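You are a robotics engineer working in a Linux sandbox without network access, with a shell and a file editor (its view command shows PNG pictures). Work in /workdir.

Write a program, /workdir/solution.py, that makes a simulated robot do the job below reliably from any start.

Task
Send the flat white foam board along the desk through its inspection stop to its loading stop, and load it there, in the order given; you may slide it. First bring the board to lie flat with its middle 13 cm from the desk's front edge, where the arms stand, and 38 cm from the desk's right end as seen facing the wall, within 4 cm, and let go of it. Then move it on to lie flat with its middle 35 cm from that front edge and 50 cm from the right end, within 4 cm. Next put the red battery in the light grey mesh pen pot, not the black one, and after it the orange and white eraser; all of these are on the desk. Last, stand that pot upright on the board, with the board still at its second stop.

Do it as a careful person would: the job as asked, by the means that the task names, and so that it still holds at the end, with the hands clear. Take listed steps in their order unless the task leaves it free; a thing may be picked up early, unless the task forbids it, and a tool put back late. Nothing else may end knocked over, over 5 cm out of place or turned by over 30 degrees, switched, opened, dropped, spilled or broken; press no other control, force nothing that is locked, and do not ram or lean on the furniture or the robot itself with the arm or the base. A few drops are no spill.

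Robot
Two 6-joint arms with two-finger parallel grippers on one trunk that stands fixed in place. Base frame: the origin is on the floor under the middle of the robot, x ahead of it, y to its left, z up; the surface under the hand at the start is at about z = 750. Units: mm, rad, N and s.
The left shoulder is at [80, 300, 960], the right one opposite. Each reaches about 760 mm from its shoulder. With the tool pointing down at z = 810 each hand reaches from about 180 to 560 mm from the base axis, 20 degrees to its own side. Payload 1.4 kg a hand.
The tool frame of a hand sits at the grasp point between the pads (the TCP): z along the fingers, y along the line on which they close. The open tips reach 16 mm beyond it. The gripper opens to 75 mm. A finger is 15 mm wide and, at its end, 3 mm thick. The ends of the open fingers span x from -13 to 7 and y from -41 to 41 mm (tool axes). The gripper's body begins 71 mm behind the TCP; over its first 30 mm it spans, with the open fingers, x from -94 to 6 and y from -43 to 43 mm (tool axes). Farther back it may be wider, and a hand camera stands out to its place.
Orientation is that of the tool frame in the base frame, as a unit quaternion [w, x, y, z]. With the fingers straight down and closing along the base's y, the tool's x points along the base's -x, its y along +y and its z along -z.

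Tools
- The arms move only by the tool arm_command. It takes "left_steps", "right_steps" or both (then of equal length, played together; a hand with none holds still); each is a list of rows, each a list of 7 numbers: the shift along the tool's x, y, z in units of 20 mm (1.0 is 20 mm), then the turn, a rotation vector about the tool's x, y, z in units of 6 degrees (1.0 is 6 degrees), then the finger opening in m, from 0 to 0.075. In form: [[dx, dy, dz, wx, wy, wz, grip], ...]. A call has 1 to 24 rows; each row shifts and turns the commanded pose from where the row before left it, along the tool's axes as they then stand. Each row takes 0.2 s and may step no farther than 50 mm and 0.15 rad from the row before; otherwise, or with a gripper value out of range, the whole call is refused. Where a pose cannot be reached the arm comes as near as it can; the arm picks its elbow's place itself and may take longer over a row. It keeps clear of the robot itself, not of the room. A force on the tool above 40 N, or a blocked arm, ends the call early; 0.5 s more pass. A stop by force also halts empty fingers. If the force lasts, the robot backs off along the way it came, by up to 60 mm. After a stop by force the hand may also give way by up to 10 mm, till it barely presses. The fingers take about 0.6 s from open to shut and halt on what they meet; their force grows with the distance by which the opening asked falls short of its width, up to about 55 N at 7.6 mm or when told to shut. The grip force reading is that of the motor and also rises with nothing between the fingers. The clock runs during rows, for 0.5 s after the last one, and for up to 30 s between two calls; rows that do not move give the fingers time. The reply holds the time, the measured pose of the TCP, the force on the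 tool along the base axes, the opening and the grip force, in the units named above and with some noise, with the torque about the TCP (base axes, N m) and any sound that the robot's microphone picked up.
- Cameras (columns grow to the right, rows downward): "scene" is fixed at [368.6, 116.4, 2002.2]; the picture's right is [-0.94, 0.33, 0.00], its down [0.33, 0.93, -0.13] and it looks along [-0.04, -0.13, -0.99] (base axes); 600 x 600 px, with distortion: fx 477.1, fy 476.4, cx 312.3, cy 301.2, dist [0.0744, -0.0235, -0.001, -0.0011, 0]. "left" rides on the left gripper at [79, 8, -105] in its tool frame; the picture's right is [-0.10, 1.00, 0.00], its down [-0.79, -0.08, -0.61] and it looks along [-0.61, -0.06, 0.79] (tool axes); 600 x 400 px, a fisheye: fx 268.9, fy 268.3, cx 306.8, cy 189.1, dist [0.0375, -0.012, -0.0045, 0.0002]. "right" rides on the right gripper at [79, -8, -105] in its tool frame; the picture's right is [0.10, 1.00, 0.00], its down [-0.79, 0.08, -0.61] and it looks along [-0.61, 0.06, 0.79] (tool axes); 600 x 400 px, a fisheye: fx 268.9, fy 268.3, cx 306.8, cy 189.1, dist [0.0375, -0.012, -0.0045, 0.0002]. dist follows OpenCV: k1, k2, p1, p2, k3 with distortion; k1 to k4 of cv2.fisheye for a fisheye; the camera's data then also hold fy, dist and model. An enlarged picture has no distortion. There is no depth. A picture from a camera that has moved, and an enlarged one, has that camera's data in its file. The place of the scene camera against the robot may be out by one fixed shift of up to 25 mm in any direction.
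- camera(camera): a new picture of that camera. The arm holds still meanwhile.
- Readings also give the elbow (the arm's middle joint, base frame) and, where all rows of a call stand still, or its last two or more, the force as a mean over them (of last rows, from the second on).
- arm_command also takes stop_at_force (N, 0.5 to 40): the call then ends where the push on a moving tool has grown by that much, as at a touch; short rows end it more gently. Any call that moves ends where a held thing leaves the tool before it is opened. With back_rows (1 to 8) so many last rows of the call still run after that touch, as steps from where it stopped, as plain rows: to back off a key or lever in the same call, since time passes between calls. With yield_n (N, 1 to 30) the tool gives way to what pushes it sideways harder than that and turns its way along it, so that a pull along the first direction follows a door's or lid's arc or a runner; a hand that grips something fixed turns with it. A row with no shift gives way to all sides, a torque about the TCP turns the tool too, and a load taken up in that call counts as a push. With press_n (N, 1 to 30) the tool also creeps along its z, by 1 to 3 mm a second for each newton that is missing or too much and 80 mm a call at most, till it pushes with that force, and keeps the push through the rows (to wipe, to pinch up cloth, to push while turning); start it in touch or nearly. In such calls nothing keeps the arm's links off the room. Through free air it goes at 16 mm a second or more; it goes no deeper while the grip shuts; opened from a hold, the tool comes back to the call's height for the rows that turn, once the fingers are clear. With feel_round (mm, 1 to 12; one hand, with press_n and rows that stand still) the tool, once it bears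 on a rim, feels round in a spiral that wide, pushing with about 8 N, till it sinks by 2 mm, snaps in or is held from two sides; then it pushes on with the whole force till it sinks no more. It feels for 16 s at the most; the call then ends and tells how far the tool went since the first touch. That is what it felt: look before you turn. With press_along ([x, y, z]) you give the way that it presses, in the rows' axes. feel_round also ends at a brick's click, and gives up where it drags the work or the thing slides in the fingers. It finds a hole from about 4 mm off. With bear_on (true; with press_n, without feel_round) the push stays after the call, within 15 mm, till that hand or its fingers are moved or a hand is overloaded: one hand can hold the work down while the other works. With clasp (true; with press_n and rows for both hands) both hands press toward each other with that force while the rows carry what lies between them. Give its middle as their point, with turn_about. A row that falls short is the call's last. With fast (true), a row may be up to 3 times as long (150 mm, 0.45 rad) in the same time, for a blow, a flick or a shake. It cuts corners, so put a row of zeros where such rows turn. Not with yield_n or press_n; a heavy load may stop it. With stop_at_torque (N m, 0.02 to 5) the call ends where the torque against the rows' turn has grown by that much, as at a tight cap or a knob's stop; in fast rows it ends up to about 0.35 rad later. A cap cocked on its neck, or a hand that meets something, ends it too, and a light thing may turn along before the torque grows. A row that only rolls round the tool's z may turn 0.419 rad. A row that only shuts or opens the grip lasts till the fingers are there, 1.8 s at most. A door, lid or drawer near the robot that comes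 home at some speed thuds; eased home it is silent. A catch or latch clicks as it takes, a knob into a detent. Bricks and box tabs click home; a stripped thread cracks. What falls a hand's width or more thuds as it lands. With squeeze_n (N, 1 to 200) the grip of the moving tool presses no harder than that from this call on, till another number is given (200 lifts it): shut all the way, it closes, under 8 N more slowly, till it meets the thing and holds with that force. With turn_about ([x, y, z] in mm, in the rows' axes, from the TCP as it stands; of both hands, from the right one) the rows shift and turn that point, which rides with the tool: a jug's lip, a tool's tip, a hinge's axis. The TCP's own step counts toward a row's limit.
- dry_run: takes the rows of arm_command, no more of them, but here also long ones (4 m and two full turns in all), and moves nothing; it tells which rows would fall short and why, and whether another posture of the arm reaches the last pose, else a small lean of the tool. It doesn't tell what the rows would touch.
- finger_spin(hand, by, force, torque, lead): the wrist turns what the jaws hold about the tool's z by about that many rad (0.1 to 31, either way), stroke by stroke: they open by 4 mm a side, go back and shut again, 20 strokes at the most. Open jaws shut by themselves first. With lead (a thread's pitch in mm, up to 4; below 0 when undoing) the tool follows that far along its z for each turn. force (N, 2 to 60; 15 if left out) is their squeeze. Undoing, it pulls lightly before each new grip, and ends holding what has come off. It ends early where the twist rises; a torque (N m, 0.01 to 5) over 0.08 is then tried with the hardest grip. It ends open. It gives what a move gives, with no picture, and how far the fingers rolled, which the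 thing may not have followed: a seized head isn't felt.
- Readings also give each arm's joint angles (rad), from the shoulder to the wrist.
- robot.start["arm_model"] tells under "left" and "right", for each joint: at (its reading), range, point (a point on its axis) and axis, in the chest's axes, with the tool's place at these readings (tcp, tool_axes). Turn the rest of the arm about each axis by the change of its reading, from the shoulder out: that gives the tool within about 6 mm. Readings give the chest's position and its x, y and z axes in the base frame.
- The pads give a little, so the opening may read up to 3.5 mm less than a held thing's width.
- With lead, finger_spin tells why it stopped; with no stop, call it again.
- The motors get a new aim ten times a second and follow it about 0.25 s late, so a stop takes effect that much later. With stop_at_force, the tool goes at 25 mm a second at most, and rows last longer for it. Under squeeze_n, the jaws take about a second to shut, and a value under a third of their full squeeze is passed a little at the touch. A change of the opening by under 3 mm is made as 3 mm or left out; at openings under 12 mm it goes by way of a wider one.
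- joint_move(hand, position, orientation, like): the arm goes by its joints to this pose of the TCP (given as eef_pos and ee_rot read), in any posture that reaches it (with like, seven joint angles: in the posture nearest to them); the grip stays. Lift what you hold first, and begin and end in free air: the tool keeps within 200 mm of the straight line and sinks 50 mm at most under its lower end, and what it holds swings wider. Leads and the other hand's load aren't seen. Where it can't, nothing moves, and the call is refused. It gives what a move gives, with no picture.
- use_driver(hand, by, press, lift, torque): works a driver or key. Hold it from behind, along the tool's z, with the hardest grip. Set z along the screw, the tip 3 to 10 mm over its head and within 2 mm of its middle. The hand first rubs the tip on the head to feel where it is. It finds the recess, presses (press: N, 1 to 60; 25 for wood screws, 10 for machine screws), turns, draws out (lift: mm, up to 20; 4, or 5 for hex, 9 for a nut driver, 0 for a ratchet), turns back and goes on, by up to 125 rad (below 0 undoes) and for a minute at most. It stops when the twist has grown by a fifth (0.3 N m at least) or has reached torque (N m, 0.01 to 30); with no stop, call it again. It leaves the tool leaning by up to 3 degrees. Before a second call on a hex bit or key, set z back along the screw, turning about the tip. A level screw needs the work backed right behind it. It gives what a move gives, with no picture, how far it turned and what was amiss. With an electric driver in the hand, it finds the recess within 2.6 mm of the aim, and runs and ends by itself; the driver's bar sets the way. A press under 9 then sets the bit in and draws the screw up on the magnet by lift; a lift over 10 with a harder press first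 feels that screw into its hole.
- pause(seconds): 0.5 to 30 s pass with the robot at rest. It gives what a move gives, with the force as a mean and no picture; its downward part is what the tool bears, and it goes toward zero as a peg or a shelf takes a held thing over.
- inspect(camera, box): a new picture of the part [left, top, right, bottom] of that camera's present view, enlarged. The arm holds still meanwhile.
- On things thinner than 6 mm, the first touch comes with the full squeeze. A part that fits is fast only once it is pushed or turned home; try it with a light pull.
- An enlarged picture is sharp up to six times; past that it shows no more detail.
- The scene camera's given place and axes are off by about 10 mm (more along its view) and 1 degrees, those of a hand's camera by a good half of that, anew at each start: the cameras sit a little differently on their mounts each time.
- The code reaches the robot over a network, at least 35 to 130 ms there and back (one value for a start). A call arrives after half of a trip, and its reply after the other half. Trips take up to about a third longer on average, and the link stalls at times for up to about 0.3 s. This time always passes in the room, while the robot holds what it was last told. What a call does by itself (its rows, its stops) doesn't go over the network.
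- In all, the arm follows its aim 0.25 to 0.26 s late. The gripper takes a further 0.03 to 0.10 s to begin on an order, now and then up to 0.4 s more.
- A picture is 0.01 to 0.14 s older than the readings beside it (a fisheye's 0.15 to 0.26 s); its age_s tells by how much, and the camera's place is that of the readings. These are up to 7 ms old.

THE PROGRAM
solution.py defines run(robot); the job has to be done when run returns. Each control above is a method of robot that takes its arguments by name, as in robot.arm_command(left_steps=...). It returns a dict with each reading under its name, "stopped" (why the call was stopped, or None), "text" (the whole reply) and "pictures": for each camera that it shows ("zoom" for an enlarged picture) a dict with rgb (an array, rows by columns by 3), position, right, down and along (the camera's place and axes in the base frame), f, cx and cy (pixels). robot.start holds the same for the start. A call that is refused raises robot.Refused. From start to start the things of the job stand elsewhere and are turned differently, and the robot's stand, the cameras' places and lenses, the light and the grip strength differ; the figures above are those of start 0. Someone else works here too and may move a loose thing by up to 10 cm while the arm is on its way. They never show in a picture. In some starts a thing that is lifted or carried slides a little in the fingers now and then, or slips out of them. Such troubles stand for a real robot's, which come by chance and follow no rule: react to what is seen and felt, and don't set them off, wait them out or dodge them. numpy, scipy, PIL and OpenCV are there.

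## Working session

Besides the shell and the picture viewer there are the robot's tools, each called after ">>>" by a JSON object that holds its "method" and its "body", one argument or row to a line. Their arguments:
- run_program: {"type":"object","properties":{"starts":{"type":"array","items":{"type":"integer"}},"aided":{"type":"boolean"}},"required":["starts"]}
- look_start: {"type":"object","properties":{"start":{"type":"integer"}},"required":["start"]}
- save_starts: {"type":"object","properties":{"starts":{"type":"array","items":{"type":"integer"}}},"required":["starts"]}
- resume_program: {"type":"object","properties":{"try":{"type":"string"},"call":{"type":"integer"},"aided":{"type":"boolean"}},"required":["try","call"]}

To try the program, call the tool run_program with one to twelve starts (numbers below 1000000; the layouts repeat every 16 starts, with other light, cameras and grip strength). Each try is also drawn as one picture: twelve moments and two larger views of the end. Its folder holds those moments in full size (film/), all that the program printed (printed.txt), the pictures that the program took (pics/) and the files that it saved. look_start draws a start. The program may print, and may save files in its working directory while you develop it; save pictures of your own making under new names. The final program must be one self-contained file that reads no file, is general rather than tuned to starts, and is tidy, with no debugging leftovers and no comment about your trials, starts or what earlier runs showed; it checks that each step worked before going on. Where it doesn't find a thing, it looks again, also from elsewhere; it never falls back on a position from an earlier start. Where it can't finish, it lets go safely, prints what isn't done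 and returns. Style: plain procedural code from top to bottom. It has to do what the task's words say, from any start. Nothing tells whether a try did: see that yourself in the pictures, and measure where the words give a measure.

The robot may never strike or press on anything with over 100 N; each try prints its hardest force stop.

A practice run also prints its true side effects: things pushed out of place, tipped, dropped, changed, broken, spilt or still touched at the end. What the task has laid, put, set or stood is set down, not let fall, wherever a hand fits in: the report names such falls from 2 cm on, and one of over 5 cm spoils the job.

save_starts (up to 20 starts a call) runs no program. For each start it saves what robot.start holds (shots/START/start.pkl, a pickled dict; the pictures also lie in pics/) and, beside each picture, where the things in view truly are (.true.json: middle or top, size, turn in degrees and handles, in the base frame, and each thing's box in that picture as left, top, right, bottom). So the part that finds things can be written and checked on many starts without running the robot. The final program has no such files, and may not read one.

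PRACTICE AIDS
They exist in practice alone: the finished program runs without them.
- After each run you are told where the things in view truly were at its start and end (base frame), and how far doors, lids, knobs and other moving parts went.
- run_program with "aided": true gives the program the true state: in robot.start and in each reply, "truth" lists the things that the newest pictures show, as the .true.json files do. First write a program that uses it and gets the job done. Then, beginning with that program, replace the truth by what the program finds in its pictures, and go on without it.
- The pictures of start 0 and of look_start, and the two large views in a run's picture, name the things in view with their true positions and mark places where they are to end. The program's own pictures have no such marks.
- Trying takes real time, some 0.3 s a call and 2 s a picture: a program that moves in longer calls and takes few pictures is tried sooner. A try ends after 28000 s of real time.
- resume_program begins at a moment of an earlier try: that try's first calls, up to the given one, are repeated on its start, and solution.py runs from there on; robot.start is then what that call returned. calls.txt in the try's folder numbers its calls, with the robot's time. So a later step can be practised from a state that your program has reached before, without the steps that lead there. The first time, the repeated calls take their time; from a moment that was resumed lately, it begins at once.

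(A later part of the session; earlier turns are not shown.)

```bash
cd /workdir/runs/011_start0; cut -c1-190 log.txt | sed 's/  */ /g' | grep -v PIC | head -150
```

```text
 3.4 mv 1 l 14 [110.6 596.9 949.1 79.6 9.7 0.3] F [1.7 3.8 0.2] o 74.90 
 6.8 mv 2 r 14 [ 111.6 -596.9 946.6 -79.9 9.5 -0.4] F [ 1.6 -2.6 0. ] o 74.90 
 6.8 find board [ 343.3 -368.9 750. ] 159.15 score 0.63 err [2. 1.] true [368.0, -383.0, 764.0] y-20.0 t0
 6.8 find board [ 343.3 -367. 750. ] 159.21 score 0.70 err [2. 2.9] true [368.0, -383.0, 764.0] y-20.0 t0
 6.8 find bowl [644.4 261. 750. ] 0.00 score 0.69 err [7.6 8.4] true [660.0, 240.0, 812.0] y-90.0 t0
 6.8 find pot [353.3 50.2 750. ] 0.00 score 0.64 [353.3 50.2 848. ] [0. 0. 0.] err [3.7 5.9] true [374.0, 30.0, 799.0] y-116.0 t0
 6.8 find battery [402.7 264.6 750. ] 253.68 score 0.61 err [3.9 8.6] true [422.0, 242.0, 757.0] y75.0 t0
 6.8 find eraser [278.3 274.7 750. ] 198.26 score 0.65 err [3.5 8. ] true [298.0, 252.0, 756.0] y-163.0 t0
 6.8 desk [ 201.8 -609.9 750. ] -0.33 [81.8 89.4] shift [-0.1 -2.2 -5.6] [365.0, -25.0, 750.0]
 13.1 mv 5 l 21 [343.9 61.9 970.5 -39.6 5.7 0.2] F [-0.1 0.3 -0.1] o 74.90 
 13.9 mv 6 l 1 [340.6 61.9 968.9 -40.3 5. 0.1] F [ 5. -4.4 2.4] o 74.90 
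 13.9 mount left [ 0.9 0. -1.3] 0.85
 13.9 find pot [374.6 7.3 750. ] 0.00 score 0.84 [374.6 7.3 857.5] [-3.9 -1.4 0. ] err [ 25.3 -36.8] true [374.0, 30.0, 799.0] y-116.0 t0
 13.9 register left bias [-14.2 35.6 -2. ] lean [-1.8 4.7 3.7] 2.41
 13.9 register left bias [-13.8 35.5 -1.9] lean [-1.8 4.9 3.7] 2.42
 20.3 mv 8 l 19 [113.6 601. 953.2 79.1 10.2 1. ] F [1.7 4.9 1.1] o 74.90 
 23.1 mv 9 r 11 [ 360.1 -371.6 977.2 -13.3 -4.1 -0. ] F [-8.1 1.3 -2.4] o 74.90 
 23.9 mv 10 r 1 [ 362.7 -371.4 971.2 -13.2 -4.5 -0.1] F [-1.2 -0.1 2. ] o 74.90 
 23.9 mount right [-4.6 -1.1 0. ] 0.74
 23.9 find board [ 367.1 -380.7 750. ] 159.26 score 0.66 err [ 26. -11.8] true [368.0, -383.0, 764.0] y-20.0 t0
 23.9 register right bias [-24.8 17. 4.4] lean [ 0.7 -0.4 0.3] 1.99
 23.9 register right bias [-24.8 17. 4.4] lean [ 0.7 -0.5 0.3] 1.99
 23.9 DONE find the desk, the board and the pot
 28.5 mv 12 r 12 [ 117.7 -598.7 945.7 -79.6 9.2 -1. ] F [ 1.8 -3.3 0.7] o 74.90 
 28.5 find board [ 343.1 -367. 750. ] 159.25 score 0.70 err [1.9 1.7] true [368.0, -383.0, 764.0] y-20.0 t0
 28.5 board off inspection stop 136.65
 28.5 plan board {'hand': 'right', 'opening': np.int64(0), 'pose': array([ 336.5, -365.4, 795. , -13.3, 25. , 0. ]), 'way': array([ -9.1, 136.4, 0. ]), 'cost': np.float64(0.0)}
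 32.2 mv 14 r 11 [ 356.4 -369.7 942.3 -14. -4.1 -0.7] F [-0.2 0.3 0. ] o 0.00 
 32.2 find board [ 342.8 -366.8 750. ] 159.39 score 0.59 err [1.6 1.9] true [368.0, -383.0, 764.0] y-20.0 t0
 32.2 confirm board offset [-0.2 0.2 0. ] turned False
 34.2 mv 16 r 6 [ 337.2 -365.2 821.1 -13. 25.1 -0.2] F [0.6 0.8 2.8] o 0.00 
 36.0 mv 17 r 6 [ 335.2 -363.8 802.6 -13. 24.7 -0.2] F [0.6 1. 3.5] o 0.00 ['press_n'] 
 37.8 mv 18 r 6 [ 336.4 -364.4 795.5 -13. 24.9 -0.2] F [-0.2 0.9 5. ] o 0.00 ['press_n'] 
 39.6 mv 19 r 6 [ 336.9 -364.5 793.4 -13. 25. -0.2] F [-1.6 -0.2 6.2] o 0.00 ['press_n'] 
 41.4 mv 20 r 6 [ 337. -364.6 793.1 -13. 25.1 -0.2] F [-2. 0.8 6.4] o 0.00 ['press_n'] 
 41.4 board touch -1.90
 44.0 mv 21 r 10 [ 350.5 -234.2 793. -14.1 31.2 0.2] F [-2. -4.1 5.3] o 0.00 ['press_n'] 
 45.0 mv 22 r 2 [ 336.4 -222.4 793.6 -14.7 32. 1.7] F [ 5.1 -1. 4.1] o 0.00 ['press_n'] 
 46.5 mv 23 r 5 [ 305. -223.6 833. -12.7 24.5 -0.5] F [ 4.5 0.3 -3.1] o 0.00 
 51.7 mv 24 r 23 [ 114.7 -594.9 947.9 -80.1 9.8 0.4] F [ 0.3 2.5 -0.2] o 0.00 
 51.7 find board [ 319.1 -226.3 750. ] 159.77 score 0.67 err [2.1 2.3] true [343.0, -243.0, 764.0] y-20.0 t0
 51.7 board off inspection stop 15.52
 51.7 plan board {'hand': 'right', 'opening': np.int64(0), 'pose': array([ 312.5, -228. , 795. , 14.2, 25. , 0. ]), 'way': array([14.9, -4.3, 0. ]), 'cost': np.float64(0.0)}
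 56.1 mv 26 r 16 [ 351.9 -218.7 941.6 15.7 -9.5 0.7] F [-7.7 -1.5 -2.4] o 0.00 
 56.1 find board [ 316.1 -227.8 750. ] 159.50 score 0.60 err [-0.9 0.8] true [343.0, -243.0, 764.0] y-20.0 t0
 56.1 confirm board offset [-3. -1.5 0. ] turned False
 58.1 mv 28 r 6 [ 315.7 -227.9 822.9 15.1 25.1 -0.8] F [0. 0.4 3.6] o 0.00 
 58.9 mv 29 r 1 [ 309.9 -228.7 818.4 14.5 24.6 -0.1] F [0.3 0.2 1.7] o 0.00 
 59.7 mv 30 r 1 [ 309.8 -228.1 817.4 14. 24.5 0.1] F [-3.4 -0.3 1.6] o 0.00 
 60.5 mv 31 r 1 [ 310.1 -228. 817.6 14. 24.6 0.1] F [-2.4 -0.8 -1.4] o 0.00 
 61.3 mv 32 r 1 [ 311.8 -227.8 819. 14.3 25. 0.2] F [-1. -0.1 -3.2] o 0.00 
 63.1 mv 33 r 6 [ 317.1 -227.5 807.4 14.2 26. 0.2] F [-1.1 0.6 2. ] o 0.00 ['press_n'] 
 64.9 mv 34 r 6 [ 319. -227. 797.9 14.3 26.3 0.1] F [-0.9 -0.1 5.1] o 0.00 ['press_n'] 
 66.7 mv 35 r 6 [ 319.8 -226.9 794.9 14.3 26.4 0.1] F [-2.2 -0.6 7.8] o 0.00 ['press_n'] 
 68.5 mv 36 r 6 [ 320. -226.8 794.9 14.3 26.5 0.2] F [-1.5 0. 7.1] o 0.00 ['press_n'] 
 68.5 board touch -0.10
 69.4 mv 37 r 2 [ 321.6 -228.2 792.9 13.6 24.5 1.7] F [-8.6 1.1 10.8] o 0.00 ['press_n'] 
 70.2 mv 38 r 1 [ 339.8 -230.6 793.9 13.8 25.4 1.6] F [-5.8 0.3 8.4] o 0.00 ['press_n'] 
 71.8 mv 39 r 5 [ 339.2 -233.2 844.6 14.5 25.3 0.7] F [ 0.8 0.4 -2.5] o 0.00 
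 75.6 mv 40 r 16 [ 111.8 -593.3 954. -80.1 10.5 0.6] F [-0.7 6.6 -3.5] o 0.00 
 75.6 find board [ 338.7 -229.1 750. ] 159.61 score 0.72 err [1.8 2.6] true [363.0, -246.0, 764.0] y-20.0 t0
 75.6 board off inspection stop 5.02
 75.6 DONE bring the board to its inspection stop
 75.6 find board [ 338.8 -229. 750. ] 159.61 score 0.72 err [1.8 2.6] true [363.0, -246.0, 764.0] y-20.0 t0
 75.6 board off loading stop 245.63
 75.6 plan board {'hand': 'right', 'opening': np.int64(0), 'pose': array([ 332.4, -231.4, 795. , 20.8, 25. , 0. ]), 'way': array([215.9, 117.1, 0. ]), 'cost': np.float64(0.0)}
 80.0 mv 43 r 15 [ 373.6 -225.3 938.3 13.5 -9.4 0.8] F [-7.3 -0.6 -1.3] o 0.00 
 80.8 mv 44 r 1 [ 371.8 -220.2 937.7 14.7 -10.1 0. ] F [-1.6 -1.3 0. ] o 0.00 
 80.8 find board [ 340.2 -228.2 750. ] 159.47 score 0.61 err [3.2 3.5] true [363.0, -246.0, 764.0] y-20.0 t0
 80.8 confirm board offset [1.5 0.8 0. ] turned False
 82.8 mv 46 r 6 [ 335.3 -230.6 825.5 21.4 25.1 -0.9] F [-0.2 0.7 3.4] o 0.00 
 83.7 mv 47 r 1 [ 328.1 -231.2 815.9 21. 24.5 -0. ] F [-3.1 -0.4 1.5] o 0.00 
 84.5 mv 48 r 1 [ 330.3 -232.3 816.1 20.8 24.6 0.1] F [-4. 0.5 -0.3] o 0.00 
 85.3 mv 49 r 1 [ 331.7 -231.9 817.4 20.7 24.6 0. ] F [ 0.1 -0.1 -2.1] o 0.00 
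 87.1 mv 50 r 6 [ 336.4 -231.7 807. 20.9 25.6 -0.2] F [-0.4 0.6 2. ] o 0.00 ['press_n'] 
 88.8 mv 51 r 6 [ 337.8 -231.5 797.6 20.9 25.8 -0.1] F [0.2 1. 4.9] o 0.00 ['press_n'] 
 90.7 mv 52 r 6 [ 338.4 -231.3 794.9 20.8 25.9 -0.2] F [-0.4 1.2 6.3] o 0.00 ['press_n'] 
 92.4 mv 53 r 6 [ 338.6 -231.3 794.5 20.8 26. -0.3] F [-1.6 0.3 7.7] o 0.00 ['press_n'] 
 92.4 board touch -0.50
 96.4 mv 54 r 17 [ 558.8 -115. 795.6 20.8 27.8 -0. ] F [-11.8 -4.5 6.4] o 0.00 ['press_n'] 
 98.0 mv 55 r 5 [ 548.8 -116.9 820.1 20.7 24.1 0.3] F [ 0.2 -0.2 -2.5] o 0.00 
 103.4 mv 56 r 29 [ 235.4 -594.6 944.3 -60. 13. 1.1] F [ 1. 0. -1.] o 0.00 
 105.0 mv 57 r 29 [ 114.2 -593.7 949.6 -80.2 9.4 1.2] F [ 1. -2.3 -1.2] o 0.00 
 105.0 find board [ 561. -114.2 750. ] 159.75 score 0.84 err [4.3 4.7] true [582.0, -132.0, 764.0] y-20.0 t0
 105.0 board off loading stop 6.74
 105.0 DONE bring the board to its loading stop
 105.0 find pot [352.6 49.8 750. ] 0.00 score 0.74 [352.6 49.8 848. ] [0. 0. 0.] err [3. 5.6] true [374.0, 30.0, 799.0] y-116.0 t0
 105.0 find battery [402.6 265.6 750. ] 255.19 score 0.84 err [3.8 9.6] true [422.0, 242.0, 757.0] y75.0 t0
 105.0 plan battery {'hand': 'left', 'opening': np.float64(44.5), 'pose': array([402.5, 265. , 767.5, 255.2, -15. , 0. ]), 'room': np.float64(36.7), 'reach': np.float64(123.4), 'cost': np.
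 111.3 mv 61 l 28 [396.2 341.2 928.1 -76.8 -11.2 0.9] F [-4. 1.6 -0.3] o 43.90 
 112.7 mv 62 l 28 [ 404.1 265.6 920.1 -104. -15.3 0.2] F [ 3.5 -3.4 1.7] o 43.90 
 114.1 mv 63 l 4 [ 406. 264. 848.5 -104.4 -15. 1.1] F [-1.8 1.1 2.1] o 43.90 
 114.9 mv 64 l 1 [ 402.2 265. 841.9 -104.8 -15.2 0. ] F [-1.1 1.5 1.6] o 43.90 
 114.9 find battery [402.5 268.8 750. ] 254.19 score 0.76 err [ 3.7 12.8] true [422.0, 242.0, 757.0] y75.0 t0
 114.9 confirm battery offset [-0.1 3.2 0. ] turned False
 116.2 mv 66 l 3 [ 401.5 263.2 794.8 -105. -15.2 0.1] F [-0.5 0.3 2.1] o 43.90 
 116.2 find battery [402.5 266.9 750. ] 254.99 score 0.79 err [ 3.7 10.9] true [422.0, 242.0, 757.0] y75.0 t0
 116.2 confirm battery offset [-0.1 1.3 0. ] turned False
 117.2 mv 68 l 1 [ 401. 263.5 794.3 -105.1 -15.4 -0.3] F [ 0.8 -0.8 1.4] o 43.90 
 119.0 mv 69 l 6 [ 401.5 263.2 777.9 -105.1 -15.4 -0.3] F [-1.2 -0.6 2.5] o 43.90 ['press_n'] 
 120.8 mv 70 l 6 [ 402. 263.8 764.2 -105.1 -15.4 -0.2] F [-3.1 1. 5.8] o 43.90 ['press_n'] 
 122.5 mv 71 l 6 [ 402.1 264.1 764. -105.2 -15.5 -0.1] F [-2.5 -0.6 6.9] o 43.90 ['press_n'] 
 123.7 mv 72 l 1 [ 404.3 263.6 763.8 -104.7 -15.8 0.4] F [-0.5 -1.8 6.7] o 13.00 
 123.7 item touch -3.48 width 13.00 xy [ 1.8 -1.3]
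 125.3 mv 73 l 5 [ 395.9 270.2 787.3 -105.2 -16.2 -1.9] F [-1.9 1.1 -2.5] o 13.00 
 125.3 plan pot {'hand': 'left', 'opening': np.int64(0), 'pose': array([348. , 53.8, 835.9, -40.5, 28. , 0. ]), 'cost': np.float64(4.2)}
 130.7 mv 74 l 25 [321.7 89.9 937.6 -43.3 26.2 -0.4] F [ 4.1 -2.2 -0.2] o 13.00 
 131.5 mv 75 l 25 [315.3 82.2 937.6 -40.5 28.2 -0.2] F [ 3.9 -2.3 2.1] o 13.00 
 131.5 find pot [353.9 45.8 750. ] 0.00 score 0.78 [353.9 45.8 860.4] [0.3 0.1 0. ] err [4.3 1.6] true [374.0, 30.0, 799.0] y-116.0 t0
 131.5 confirm pot offset [ 1.3 -4. 12.4] turned False
 133.3 mv 77 l 4 [348.4 54.2 906.3 -40.1 29.3 -0.1] F [ 0. -0.9 2. ] o 13.00 
 134.1 mv 78 l 1 [347. 55.6 892.6 -40.3 27.4 0.2] F [-0.9 2.1 -0.7] o 13.00 
 134.1 find pot [351.1 50.6 750. ] 0.00 score 0.73 [351.1 50.6 849.3] [0.3 0. 0. ] err [1.6 6.3] true [374.0, 30.0, 799.0] y-116.0 t0
 134.1 confirm pot offset [-1.4 0.7 1.3] turned False
 135.4 mv 80 l 1 [348.1 54.4 891.7 -40.3 27.5 0.1] F [ 1.8 -0.7 -0.4] o 13.00 
 136.2 mv 81 l 1 [346.6 54.1 891.7 -40.4 27.2 0.2] F [-3. 2.7 -2.7] o 13.00 
 137.0 mv 82 l 1 [347.6 53.1 894.8 -40.2 27.7 0.2] F [ 2. -1.8 -1.6] o 13.00 
 139.9 mv 83 l 6 [350.1 50.3 846.8 -40.1 29.3 0.2] F [-1. -0.5 2.4] o 13.00 ['stop_at_force'] 
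 141.0 mv 84 l 2 [350.9 50. 835.4 -40.1 29.3 0.2] F [-1.5 1.5 2.1] o 13.00 ['stop_at_force'] 
 141.0 dip [ 2.9 -3.7 -0.5 0.5 1.3 0.2]
 141.9 mv 85 l 1 [351.1 49.8 834.1 -40.1 29.7 0.2] F [ 1.3 -1.3 1.4] o 22.00 
 143.5 mv 86 l 5 [350.1 51.7 887.3 -40.1 28.2 0.3] F [-0.1 -0.3 -3.3] o 22.00 
 145.3 mv 87 l 6 [351. 50. 957.9 -40.5 1. 0.5] F [-7.6 8. -5. ] o 0.00 
 146.1 mv 88 l 1 [355.3 48.6 951.1 -40.3 0.5 0.3] F [-10. 7.9 -4.8] o 0.00 
 146.1 in pot battery [460, 13]
 146.1 DONE put the battery in the pot
 151.4 mv 90 l 23 [110.5 596.7 956.2 80.1 10.1 1.3] F [1.6 4.3 2. ] o 0.00 
 151.4 find pot [355. 47.8 750. ] 0.00 score 0.73 [355. 47.8 848. ] [0. 0. 0.] err [3.4 5.6] true [376.0, 28.0, 799.0] y-116.0 t0
 151.4 find eraser [277.1 275.5 750. ] 196.97 score 0.87 err [2.2 8.8] true [298.0, 252.0, 756.0] y-163.0 t0
 151.4 plan eraser {'hand': 'left', 'opening': np.float64(52.0), 'pose': array([277.7, 275.7, 767.5, 377. , -15. , 0. ]), 'room': np.float64(51.9), 'reach': np.float64(100.5), 'cost': np.f
 156.3 mv 93 l 18 [275.1 276.6 921.9 17.2 -14.3 0.5] F [-4.9 0.8 -1.6] o 52.60 
 157.7 mv 94 l 4 [280.1 273.9 844. 17. -14.7 0.2] F [ 0.4 -1.3 2. ] o 52.60 
 157.7 find eraser [272.8 281.1 750. ] 196.63 score 0.65 err [-2.1 14.4] true [298.0, 252.0, 756.0] y-163.0 t0
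 157.7 confirm eraser offset [-4.3 5.7 0. ] turned False
 159.1 mv 96 l 3 [278. 272.2 795.9 16.8 -14.7 -0. ] F [ 0.5 -1. 2.8] o 52.60 
 159.1 find eraser [275.5 275.6 750. ] 197.22 score 0.64 err [0.7 8.9] true [298.0, 252.0, 756.0] y-163.0 t0
 159.1 confirm eraser offset [-1.6 0.1 0. ] turned False
 160.1 mv 98 l 1 [278.8 274.5 795. 17. -14.8 0.3] F [ 0.3 -0.8 1.8] o 52.60 
 161.9 mv 99 l 6 [277.4 275.1 780.7 17. -15.1 0.2] F [ 0.6 -0.2 1.9] o 52.60 ['press_n'] 
 163.7 mv 100 l 6 [277.8 275.4 767.4 17. -15.1 0.2] F [ 0.2 -0.2 3. ] o 52.60 ['press_n'] 
 165.4 mv 101 l 6 [278.2 275. 753.6 17. -14.9 0.2] F [ 0. -1. 1.4] o 52.60 ['press_n'] 
 167.2 mv 102 l 6 [277. 275.3 748.7 17. -15. 0.3] F [-0.5 -0.9 5.2] o 52.20 ['press_n'] 
 168.2 mv 103 l 1 [276.9 275.3 748.7 17.1 -15.1 0.5] F [-1.5 -0.5 4.9] o 20.90 
 168.2 item touch -18.80 width 20.90 xy [-0.8 -0.4]
 169.8 mv 104 l 5 [272.6 275.6 776.7 17.1 -16.3 0.8] F [ 2.2 -0.1 -2.8] o 20.90 
 169.8 plan pot {'hand': 'left', 'opening': np.int64(0), 'pose': array([348.9, 53.1, 835.9, -40.5, 28. , 0. ]), 'cost': np.float64(4.9)}
 173.4 mv 105 l 15 [315. 86.2 940.2 -39.7 28.2 0.7] F [ 4.4 -4.3 1.7] o 20.90 
 174.2 mv 106 l 1 [313.4 83.6 937.7 -40.2 28.2 0.2] F [1.2 0.2 2.9] o 20.90 
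 174.2 find pot [360.7 41.5 750. ] 0.00 score 0.77 [360.7 41.5 847.1] [0.4 0.1 0. ] err [ 9.2 -0.7] true [376.0, 28.0, 799.0] y-116.0 t0
 174.2 confirm pot offset [ 5.7 -6.3 -0.9] turned False
```

View /workdir/runs/011_start0/film.png

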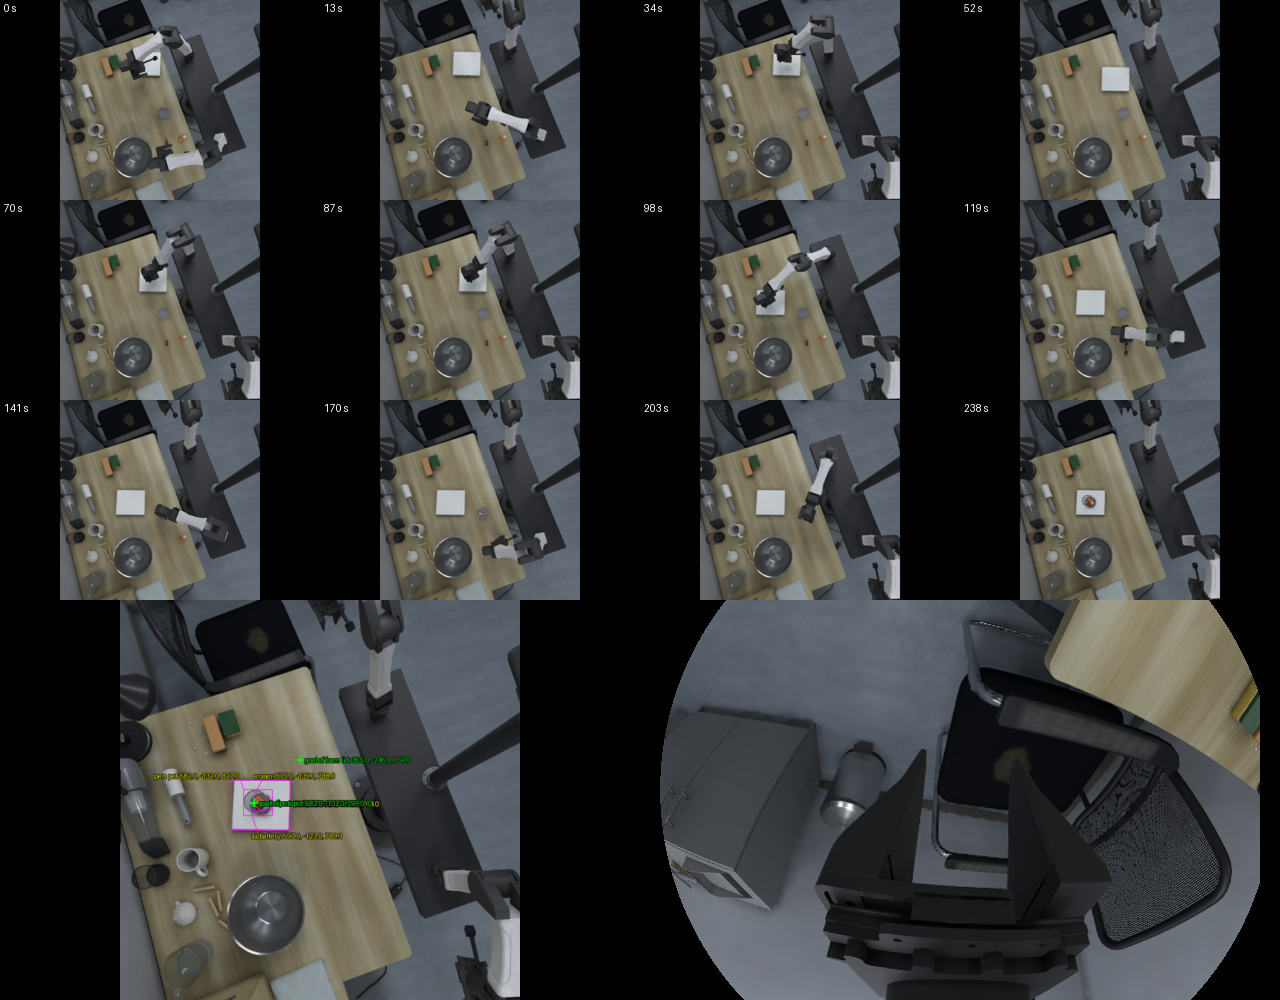

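```bash
cd /workdir/runs/011_start0; cut -c1-170 log.txt | sed 's/  */ /g' | grep -v PIC | tail -n +151; du -sh .
```

```text
 176.0 mv 108 l 4 [347.3 51.1 898.2 -40.4 28.3 0. ] F [-0.4 0.6 0.8] o 20.90 
 176.0 find pot [355.1 48.7 750. ] 0.00 score 0.66 [355.1 48.7 849.9] [0.1 0.2 0. ] err [3.5 6.4] true [376.0, 28.0, 799.0] y-116.0 t0
 176.0 confirm pot offset [0.1 0.8 1.9] turned False
 177.3 mv 110 l 1 [349.1 51.1 895.8 -40.6 28.5 -0. ] F [-0.5 0.6 1.3] o 20.90 
 180.3 mv 111 l 6 [348.6 54.2 835.1 -40.4 28.3 -0.1] F [0.7 0.1 2.1] o 20.90 ['stop_at_force'] 
 180.3 dip [-0.3 1.1 -0.8 0.1 0.3 -0.1]
 181.2 mv 112 l 1 [348.4 54.3 834.4 -40.5 28.1 -0.1] F [-1.6 0.7 0.7] o 29.90 
 182.8 mv 113 l 5 [348.4 55. 888.2 -40.6 26.8 -0.1] F [ 0.3 -0.4 -2.9] o 29.90 
 184.4 mv 114 l 5 [356.2 47.5 956.8 -40.3 1.7 0.1] F [-9. 8.2 -5.5] o 0.00 
 185.2 mv 115 l 1 [362.9 41.2 952.9 -40.4 2.3 0.1] F [-2.4 1.1 -1.8] o 0.00 
 186.0 mv 116 l 1 [358.4 44. 946.3 -40.5 0.6 0.3] F [-1.9 1.7 -1.7] o 0.00 
 186.8 mv 117 l 1 [355.7 45.8 944. -40.4 -0.3 0.2] F [ 0.6 -0.3 -3. ] o 0.00 
 186.8 in pot eraser [448, 879]
 186.8 DONE put the eraser in the pot
 192.2 mv 119 l 23 [ 98.8 607.2 990. 79.6 11.8 3.3] F [1. 5.6 4. ] o 0.00 
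 193.2 mv 120 l 2 [108.4 596.7 952.4 79.7 9.9 0.4] F [-0.2 4.3 2.8] o 0.00 
 193.2 find board [ 561.1 -114.3 750. ] 159.74 score 0.85 err [4.4 4.6] true [582.0, -132.0, 764.0] y-20.0 t0
 193.2 board off loading stop 6.84
 193.2 find pot [355.4 47.4 750. ] 0.00 score 0.66 [355.4 47.4 848. ] [0. 0. 0.] err [2.8 5.1] true [377.0, 28.0, 799.0] y-116.0 t0
 193.2 plan pot {'hand': 'right', 'opening': np.int64(46), 'pose': array([323.8, 67.3, 835.7, 49.6, 30. , 0. ]), 'put': array([543.3, -81.4, 863.7, 20.4, 30. , 0
 200.2 mv 123 r 25 [340.2 -27.7 926.6 43.8 28.4 -0. ] F [2.9 2.5 1.9] o 45.70 
 201.2 mv 124 r 25 [316.5 3.2 926.5 49.5 29.5 -0. ] F [3.8 3.8 0.8] o 45.70 
 201.2 find pot [356.4 45.6 750. ] 0.00 score 0.78 [356.4 45.6 856.2] [0.2 0.5 0. ] err [3.9 3.4] true [377.0, 28.0, 799.0] y-116.0 t0
 201.2 confirm pot offset [ 1. -1.8 8.2] turned False
 203.2 mv 126 r 4 [326.5 67.2 892.8 49.6 30.9 0.1] F [2. 2.7 2.9] o 45.70 
 203.9 mv 127 r 1 [323.9 66.6 880.7 50. 29.6 -0.3] F [3.1 1.9 1. ] o 45.70 
 203.9 find pot [352.8 47.6 750. ] 0.00 score 0.68 [352.8 47.6 848.5] [0.5 1.2 0. ] err [0.3 5.4] true [377.0, 28.0, 799.0] y-116.0 t0
 203.9 confirm pot offset [-2.6 0.3 0.5] turned False
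 205.2 mv 129 r 1 [323.6 68.2 880. 49.5 29.6 0. ] F [1. 0.5 1.2] o 45.70 
 206.0 mv 130 r 1 [323.5 66.9 879. 49.5 29.5 -0.1] F [ 4.8 6.7 -0.5] o 45.70 
 206.8 mv 131 r 1 [323. 68.1 881.8 49.6 29.9 0. ] F [ 3. 1.9 -1.6] o 45.70 
 209.2 mv 132 r 5 [324.8 70.5 848. 49.5 31.2 0.1] F [ 0.1 -0.8 1.5] o 45.70 ['stop_at_force'] 
 210.3 mv 133 r 2 [325.5 69.8 836.8 49.3 31.2 0.1] F [-1.1 0.8 2.1] o 45.70 ['stop_at_force'] 
 210.3 pinch [ 1.7 2.4 1. -0.3 1.2 0.1]
 211.5 mv 134 r 1 [324.9 70.2 836.4 49.5 31.2 0.1] F [1.1 0.6 1.5] o 4.30 
 212.4 mv 135 r 2 [323.2 67.6 837.4 49.6 30.2 -0. ] F [ 1.5 1.8 -2.6] o 4.30 
 213.2 mv 136 r 1 [319.8 63.9 844.9 49.4 29.2 0.4] F [-1.1 -0.6 -5.5] o 4.30 
 214.0 mv 137 r 1 [322.7 69.2 853.6 49.6 30.7 0.1] F [ 1.4 -0.6 -4.1] o 4.30 
 219.4 mv 138 r 31 [493.1 -23. 893. 27.4 32. 1.2] F [-6.5 -3.1 -2.7] o 4.30 
 221.4 mv 139 r 31 [544.4 -74.4 894.4 19.6 31.6 1.7] F [-3.4 -0.8 -1.5] o 4.30 
 222.2 mv 140 r 1 [543.9 -79.7 885.6 19.9 30.7 0.6] F [1.1 1.2 0.7] o 4.30 
 224.0 mv 141 r 6 [543.3 -80.7 867.8 20.3 30. 0.2] F [-0.5 1. -0.7] o 4.30 ['press_n'] 
 225.8 mv 142 r 6 [545.6 -79.9 862.9 20.2 30.5 0.3] F [1.4 0.9 1.8] o 4.30 ['press_n'] 
 227.6 mv 143 r 6 [546.3 -79.8 861.3 20.2 31. 0.3] F [3.9 2.4 3. ] o 4.30 ['press_n'] 
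 227.6 pot touch -3.10
 229.0 mv 144 r 1 [546. -79.1 861.6 20.2 30.9 0.4] F [-0.5 0. 0.1] o 45.70 
 230.6 mv 145 r 5 [547.1 -81.1 901.5 20.2 30.1 -0.1] F [-5.2 -2.1 -3.3] o 45.70 
 236.0 mv 146 r 27 [ 186.4 -607.8 948.5 -68.3 12.6 0.9] F [ 1.9 -5.5 0. ] o 45.70 
 237.2 mv 147 r 27 [ 115.8 -600.2 949.9 -79.6 9.8 1. ] F [ 0.9 -1. -1.2] o 45.70 
 237.2 find board [ 561.5 -114.1 750. ] 159.66 score 0.84 err [4.9 4.8] true [582.0, -132.0, 764.0] y-20.0 t0
 237.2 board off loading stop 7.20
 237.2 find pot [ 561.1 -114.9 778. ] 0.00 score 0.46 [ 561.1 -114.9 876. ] [0. 0. 0.] err [4.5 4. ] true [582.0, -132.0, 827.0] y-145.0 t0
 237.2 DONE stand the pot on the board
45M	.
```

>>> {"method": "run_program", "body": {
  "starts": [1,2,3,4,5,6,7,13],
  "aided": true
}}

```text
start 1: the program ran to its end; ended at 230 s after 131 calls; force stops 0; side effects: none; picture: runs/012_start1/film.png
truly, at the start (base frame, mm): foam lid middle [391.0, -486.0, 764.0], turned -112.0 degrees; desk front strip top [415.0, -25.0, 750.0], turned -90.0 degrees; wide desk top top [720.0, -70.0, 750.0], turned -90.0 degrees; aa battery middle [391.0, 154.0, 757.0], turned 6.0 degrees; pen pot top [370.0, 55.0, 754.0], turned 47.0 degrees; eraser middle [292.0, 175.0, 756.0], turned 80.0 degrees; pen pot middle [370.0, 55.0, 799.0], turned 47.0 degrees; water bowl middle [710.0, 240.0, 812.0], turned -90.0 degrees; white dry wipe middle [690.0, 564.0, 752.0], its own corners [[585.0, 639.0, 751.0], [587.0, 639.0, 752.0], [786.0, 649.0, 751.0], [782.0, 650.0, 751.0]], 52% lying open; sponge middle [650.0, -480.0, 766.0]
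truly, at the end (base frame, mm): foam lid middle [596.0, -159.0, 764.0], turned -111.0 degrees; desk front strip top [415.0, -25.0, 750.0], turned -90.0 degrees; wide desk top top [720.0, -70.0, 750.0], turned -90.0 degrees; aa battery middle [391.0, 154.0, 757.0], turned 6.0 degrees; pen pot top [370.0, 55.0, 754.0], turned 47.0 degrees; eraser middle [292.0, 175.0, 756.0], turned 80.0 degrees; pen pot middle [370.0, 55.0, 799.0], turned 47.0 degrees
truly, parts that move: peg leg turns from 0 (shut) to 11 (open) degrees: -0 at the start, -0 to -0 on the way, -0 at the end; peg leg turns from 0 (shut) to 11 (open) degrees: -0 at the start, -0 to -0 on the way, -0 at the end; peg leg turns from 0 (shut) to 11 (open) degrees: -0 at the start, -0 to -0 on the way, -0 at the end; peg leg turns from 0 (shut) to 11 (open) degrees: -0 at the start, -0 to -0 on the way, -0 at the end
Not done: bring the board to its loading stop; put the battery in the pot; put the eraser in the pot; stand the pot on the board
t 229.4 calls 131

start 2: the program ran to its end; ended at 236 s after 122 calls; force stops 4, the hardest at 40 N; side effects: none; picture: runs/012_start2/film.png
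truly, at the start (base frame, mm): foam lid middle [513.0, -171.0, 764.0], turned 98.0 degrees; desk front strip top [415.0, 75.0, 750.0], turned -90.0 degrees; wide desk top top [720.0, 30.0, 750.0], turned -90.0 degrees; aa battery middle [494.0, 345.0, 757.0], turned -142.0 degrees; pen pot top [406.0, 160.0, 754.0], turned 6.0 degrees; eraser middle [403.0, 419.0, 756.0], turned -33.0 degrees; pen pot middle [406.0, 160.0, 799.0], turned 6.0 degrees; sponge middle [650.0, -380.0, 766.0]; water bowl middle [710.0, 340.0, 812.0], turned -90.0 degrees; upholstery brush middle [717.0, -355.0, 770.0], turned -90.0 degrees
truly, at the end (base frame, mm): foam lid middle [515.0, -92.0, 764.0], turned 102.0 degrees; desk front strip top [415.0, 75.0, 750.0], turned -90.0 degrees; wide desk top top [720.0, 30.0, 750.0], turned -90.0 degrees; aa battery middle [494.0, 345.0, 757.0], turned -142.0 degrees; pen pot top [406.0, 160.0, 754.0], turned 6.0 degrees; eraser middle [403.0, 419.0, 756.0], turned -33.0 degrees; pen pot middle [406.0, 160.0, 799.0], turned 6.0 degrees
truly, parts that move: peg leg turns from 0 (shut) to 11 (open) degrees: -0 at the start, -0 to -0 on the way, -0 at the end; peg leg turns from 0 (shut) to 11 (open) degrees: -0 at the start, -0 to -0 on the way, -0 at the end; peg leg turns from 0 (shut) to 11 (open) degrees: -0 at the start, -0 to -0 on the way, -0 at the end
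Not done: bring the board to its loading stop; put the battery in the pot; put the eraser in the pot; stand the pot on the board
t 235.8 calls 122

start 3: the program ran to its end; ended at 269 s after 160 calls; force stops 1, the hardest at 40 N; side effects: none; picture: runs/012_start3/film.png
truly, at the start (base frame, mm): foam lid middle [505.0, -252.0, 764.0], turned -167.0 degrees; desk front strip top [415.0, 25.0, 750.0], turned -90.0 degrees; wide desk top top [720.0, -20.0, 750.0], turned -90.0 degrees; aa battery middle [331.0, 401.0, 757.0], turned 30.0 degrees; pen pot top [417.0, 151.0, 754.0], turned 51.0 degrees; eraser middle [340.0, 250.0, 756.0], turned -168.0 degrees; pen pot middle [417.0, 151.0, 799.0], turned 51.0 degrees; sponge middle [650.0, -430.0, 766.0]; water bowl middle [710.0, 290.0, 812.0], turned -90.0 degrees; upholstery brush middle [717.0, -405.0, 770.0], turned -90.0 degrees; white dry wipe middle [690.0, 614.0, 752.0], its own corners [[585.0, 689.0, 751.0], [587.0, 689.0, 752.0], [786.0, 699.0, 751.0], [782.0, 700.0, 751.0]], 52% lying open
truly, at the end (base frame, mm): foam lid middle [616.0, -90.0, 764.0], turned -165.0 degrees; desk front strip top [415.0, 25.0, 750.0], turned -90.0 degrees; wide desk top top [720.0, -20.0, 750.0], turned -90.0 degrees; aa battery middle [617.0, -101.0, 789.0], turned -58.0 degrees; pen pot top [633.0, -93.0, 782.0], turned 12.0 degrees; eraser middle [638.0, -90.0, 788.0], turned 124.0 degrees; pen pot middle [633.0, -93.0, 827.0], turned 12.0 degrees
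truly, parts that move: peg leg turns from 0 (shut) to 11 (open) degrees: -0 at the start, -0 to -0 on the way, -0 at the end; peg leg turns from 0 (shut) to 11 (open) degrees: -0 at the start, -0 to -0 on the way, -0 at the end; peg leg turns from 0 (shut) to 11 (open) degrees: -0 at the start, -0 to -0 on the way, -0 at the end; peg leg turns from 0 (shut) to 11 (open) degrees: -0 at the start, -0 to -0 on the way, -0 at the end
All done.
t 268.6 calls 160

start 4: the program ran to its end; ended at 354 s after 196 calls; force stops 1, the hardest at 40 N; side effects: none; picture: runs/012_start4/film.png
truly, at the start (base frame, mm): foam lid middle [434.0, -406.0, 764.0], turned 6.0 degrees; desk front strip top [415.0, 25.0, 750.0], turned -90.0 degrees; wide desk top top [720.0, -20.0, 750.0], turned -90.0 degrees; aa battery middle [324.0, 275.0, 757.0], turned 76.0 degrees; pen pot top [487.0, 164.0, 754.0], turned -125.0 degrees; eraser middle [550.0, 292.0, 756.0], turned 75.0 degrees; pen pot middle [487.0, 164.0, 799.0], turned -125.0 degrees; sponge middle [650.0, -430.0, 766.0]; water bowl middle [710.0, 290.0, 812.0], turned -90.0 degrees; upholstery brush middle [717.0, -405.0, 770.0], turned -90.0 degrees; white dry wipe middle [690.0, 614.0, 752.0], its own corners [[585.0, 689.0, 751.0], [587.0, 689.0, 752.0], [786.0, 699.0, 751.0], [782.0, 700.0, 751.0]], 52% lying open
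truly, at the end (base frame, mm): foam lid middle [618.0, -88.0, 764.0], turned 8.0 degrees; desk front strip top [415.0, 25.0, 750.0], turned -90.0 degrees; wide desk top top [720.0, -20.0, 750.0], turned -90.0 degrees; aa battery middle [613.0, -75.0, 789.0], turned 115.0 degrees; pen pot top [627.0, -74.0, 782.0], turned -155.0 degrees; eraser middle [635.0, -70.0, 788.0], turned -63.0 degrees; pen pot middle [627.0, -74.0, 827.0], turned -155.0 degrees
truly, parts that move: peg leg turns from 0 (shut) to 11 (open) degrees: -0 at the start, -0 to -0 on the way, -0 at the end; peg leg turns from 0 (shut) to 11 (open) degrees: -0 at the start, -0 to -0 on the way, -0 at the end; peg leg turns from 0 (shut) to 11 (open) degrees: -0 at the start, -0 to -0 on the way, -0 at the end; peg leg turns from 0 (shut) to 11 (open) degrees: -0 at the start, -0 to -0 on the way, -0 at the end; peg leg turns from 0 (shut) to 11 (open) degrees: -0 at the start, -0 to -0 on the way, -0 at the end
All done.
t 353.6 calls 196

start 5: the program ran to its end; ended at 189 s after 99 calls; force stops 1, the hardest at 40 N; side effects: none; picture: runs/012_start5/film.png
truly, at the start (base frame, mm): foam lid middle [361.0, -302.0, 764.0], turned -177.0 degrees; desk front strip top [415.0, 25.0, 750.0], turned -90.0 degrees; wide desk top top [720.0, -20.0, 750.0], turned -90.0 degrees; aa battery middle [388.0, 353.0, 757.0], turned 60.0 degrees; pen pot top [491.0, 188.0, 754.0], turned -33.0 degrees; eraser middle [368.0, 152.0, 756.0], turned 178.0 degrees; pen pot middle [491.0, 188.0, 799.0], turned -33.0 degrees; sponge middle [650.0, -430.0, 766.0]; water bowl middle [710.0, 290.0, 812.0], turned -90.0 degrees; upholstery brush middle [717.0, -405.0, 770.0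], turned -90.0 degrees; white dry wipe middle [690.0, 614.0, 752.0], its own corners [[585.0, 689.0, 751.0], [587.0, 689.0, 752.0], [786.0, 699.0, 751.0], [782.0, 700.0, 751.0]], 52% lying open
truly, at the end (base frame, mm): foam lid middle [564.0, -117.0, 764.0], turned -173.0 degrees; desk front strip top [415.0, 25.0, 750.0], turned -90.0 degrees; wide desk top top [720.0, -20.0, 750.0], turned -90.0 degrees; aa battery middle [388.0, 353.0, 757.0], turned 60.0 degrees; pen pot top [491.0, 188.0, 754.0], turned -33.0 degrees; eraser middle [368.0, 152.0, 756.0], turned 178.0 degrees; pen pot middle [491.0, 188.0, 799.0], turned -33.0 degrees
truly, parts that move: peg leg turns from 0 (shut) to 11 (open) degrees: -0 at the start, -0 to -0 on the way, -0 at the end; peg leg turns from 0 (shut) to 11 (open) degrees: -0 at the start, -0 to -0 on the way, -0 at the end; peg leg turns from 0 (shut) to 11 (open) degrees: -0 at the start, -0 to -0 on the way, -0 at the end; peg leg turns from 0 (shut) to 11 (open) degrees: -0 at the start, -0 to -0 on the way, -0 at the end
Not done: bring the board to its loading stop; put the battery in the pot; put the eraser in the pot; stand the pot on the board
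t 188.6 calls 99

start 6: the program ran to its end; ended at 196 s after 123 calls; force stops 0; side effects: none; picture: runs/012_start6/film.png
truly, at the start (base frame, mm): foam lid middle [324.0, -433.0, 764.0], turned 104.0 degrees; desk front strip top [365.0, 25.0, 750.0], turned -90.0 degrees; wide desk top top [670.0, -20.0, 750.0], turned -90.0 degrees; aa battery middle [466.0, 462.0, 757.0], turned 40.0 degrees; pen pot top [331.0, 135.0, 754.0], turned -56.0 degrees; eraser middle [266.0, 268.0, 756.0], turned -30.0 degrees; pen pot middle [331.0, 135.0, 799.0], turned -56.0 degrees; sponge middle [600.0, -430.0, 766.0]; water bowl middle [660.0, 290.0, 812.0], turned -90.0 degrees; upholstery brush middle [667.0, -405.0, 770.0], turned -90.0 degrees; white dry wipe middle [640.0, 614.0, 752.0], its own corners [[535.0, 689.0, 751.0], [537.0, 689.0, 752.0], [736.0, 699.0, 751.0], [732.0, 700.0, 751.0]], 52% lying open
truly, at the end (base frame, mm): foam lid middle [571.0, -75.0, 764.0], turned 105.0 degrees; desk front strip top [365.0, 25.0, 750.0], turned -90.0 degrees; wide desk top top [670.0, -20.0, 750.0], turned -90.0 degrees; aa battery middle [576.0, -67.0, 807.0], turned 130.0 degrees; pen pot top [569.0, -72.0, 782.0], turned -78.0 degrees; eraser middle [561.0, -71.0, 793.0], turned -91.0 degrees; pen pot middle [569.0, -72.0, 827.0], turned -78.0 degrees
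truly, parts that move: peg leg turns from 0 (shut) to 11 (open) degrees: -0 at the start, -0 to -0 on the way, -0 at the end; peg leg turns from 0 (shut) to 11 (open) degrees: -0 at the start, -0 to -0 on the way, -0 at the end; peg leg turns from 0 (shut) to 11 (open) degrees: -0 at the start, -0 to -0 on the way, -0 at the end; peg leg turns from 0 (shut) to 11 (open) degrees: -0 at the start, -0 to -0 on the way, -0 at the end
All done.
t 195.4 calls 123

start 7: the program ran to its end; ended at 245 s after 123 calls; force stops 3, the hardest at 40 N; side effects: none; picture: runs/012_start7/film.png
truly, at the start (base frame, mm): foam lid middle [444.0, -371.0, 764.0], turned -97.0 degrees; desk front strip top [415.0, 75.0, 750.0], turned -90.0 degrees; wide desk top top [720.0, 30.0, 750.0], turned -90.0 degrees; aa battery middle [486.0, 456.0, 757.0], turned 137.0 degrees; pen pot top [509.0, 161.0, 754.0], turned 7.0 degrees; eraser middle [324.0, 262.0, 756.0], turned -173.0 degrees; pen pot middle [509.0, 161.0, 799.0], turned 7.0 degrees; water bowl middle [710.0, 340.0, 812.0], turned -90.0 degrees; sponge middle [650.0, -380.0, 766.0]; upholstery brush middle [717.0, -355.0, 770.0], turned -90.0 degrees
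truly, at the end (base frame, mm): foam lid middle [510.0, -84.0, 764.0], turned -87.0 degrees; desk front strip top [415.0, 75.0, 750.0], turned -90.0 degrees; wide desk top top [720.0, 30.0, 750.0], turned -90.0 degrees; aa battery middle [486.0, 456.0, 757.0], turned 137.0 degrees; pen pot top [509.0, 161.0, 754.0], turned 7.0 degrees; eraser middle [324.0, 262.0, 756.0], turned -173.0 degrees; pen pot middle [509.0, 161.0, 799.0], turned 7.0 degrees
truly, parts that move: peg leg turns from 0 (shut) to 11 (open) degrees: -0 at the start, -0 to -0 on the way, -0 at the end; peg leg turns from 0 (shut) to 11 (open) degrees: -0 at the start, -0 to -0 on the way, -0 at the end; peg leg turns from 0 (shut) to 11 (open) degrees: -0 at the start, -0 to -0 on the way, -0 at the end
Not done: bring the board to its loading stop; put the battery in the pot; put the eraser in the pot; stand the pot on the board
t 244.8 calls 123

start 13: the program ran to its end; ended at 221 s after 117 calls; force stops 5, the hardest at 40 N; side effects: none; picture: runs/012_start13/film.png
truly, at the start (base frame, mm): foam lid middle [448.0, -321.0, 764.0], turned -82.0 degrees; desk front strip top [415.0, 75.0, 750.0], turned -90.0 degrees; wide desk top top [720.0, 30.0, 750.0], turned -90.0 degrees; aa battery middle [525.0, 344.0, 757.0], turned 94.0 degrees; pen pot top [447.0, 278.0, 754.0], turned 89.0 degrees; eraser middle [340.0, 187.0, 756.0], turned 168.0 degrees; pen pot middle [447.0, 278.0, 799.0], turned 89.0 degrees; sponge middle [650.0, -380.0, 766.0]; water bowl middle [710.0, 340.0, 812.0], turned -90.0 degrees; upholstery brush middle [717.0, -355.0, 770.0], turned -90.0 degrees; paper scrap middle [775.0, -300.0, 753.0], turned -90.0 degrees; paper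 scrap middle [775.0, -390.0, 753.0], turned 10.0 degrees; paper scrap middle [810.0, -335.0, 754.0], turned -40.0 degrees; paper scrap middle [800.0, -440.0, 754.0], turned 60.0 degrees
truly, at the end (base frame, mm): foam lid middle [469.0, -117.0, 764.0], turned -79.0 degrees; desk front strip top [415.0, 75.0, 750.0], turned -90.0 degrees; wide desk top top [720.0, 30.0, 750.0], turned -90.0 degrees; aa battery middle [525.0, 344.0, 757.0], turned 94.0 degrees; pen pot top [447.0, 278.0, 754.0], turned 89.0 degrees; eraser middle [340.0, 187.0, 756.0], turned 168.0 degrees; pen pot middle [447.0, 278.0, 799.0], turned 89.0 degrees
truly, parts that move: peg leg turns from 0 (shut) to 11 (open) degrees: -0 at the start, -0 to -0 on the way, -0 at the end
Not done: bring the board to its loading stop; put the battery in the pot; put the eraser in the pot; stand the pot on the board
t 220.6 calls 117
```

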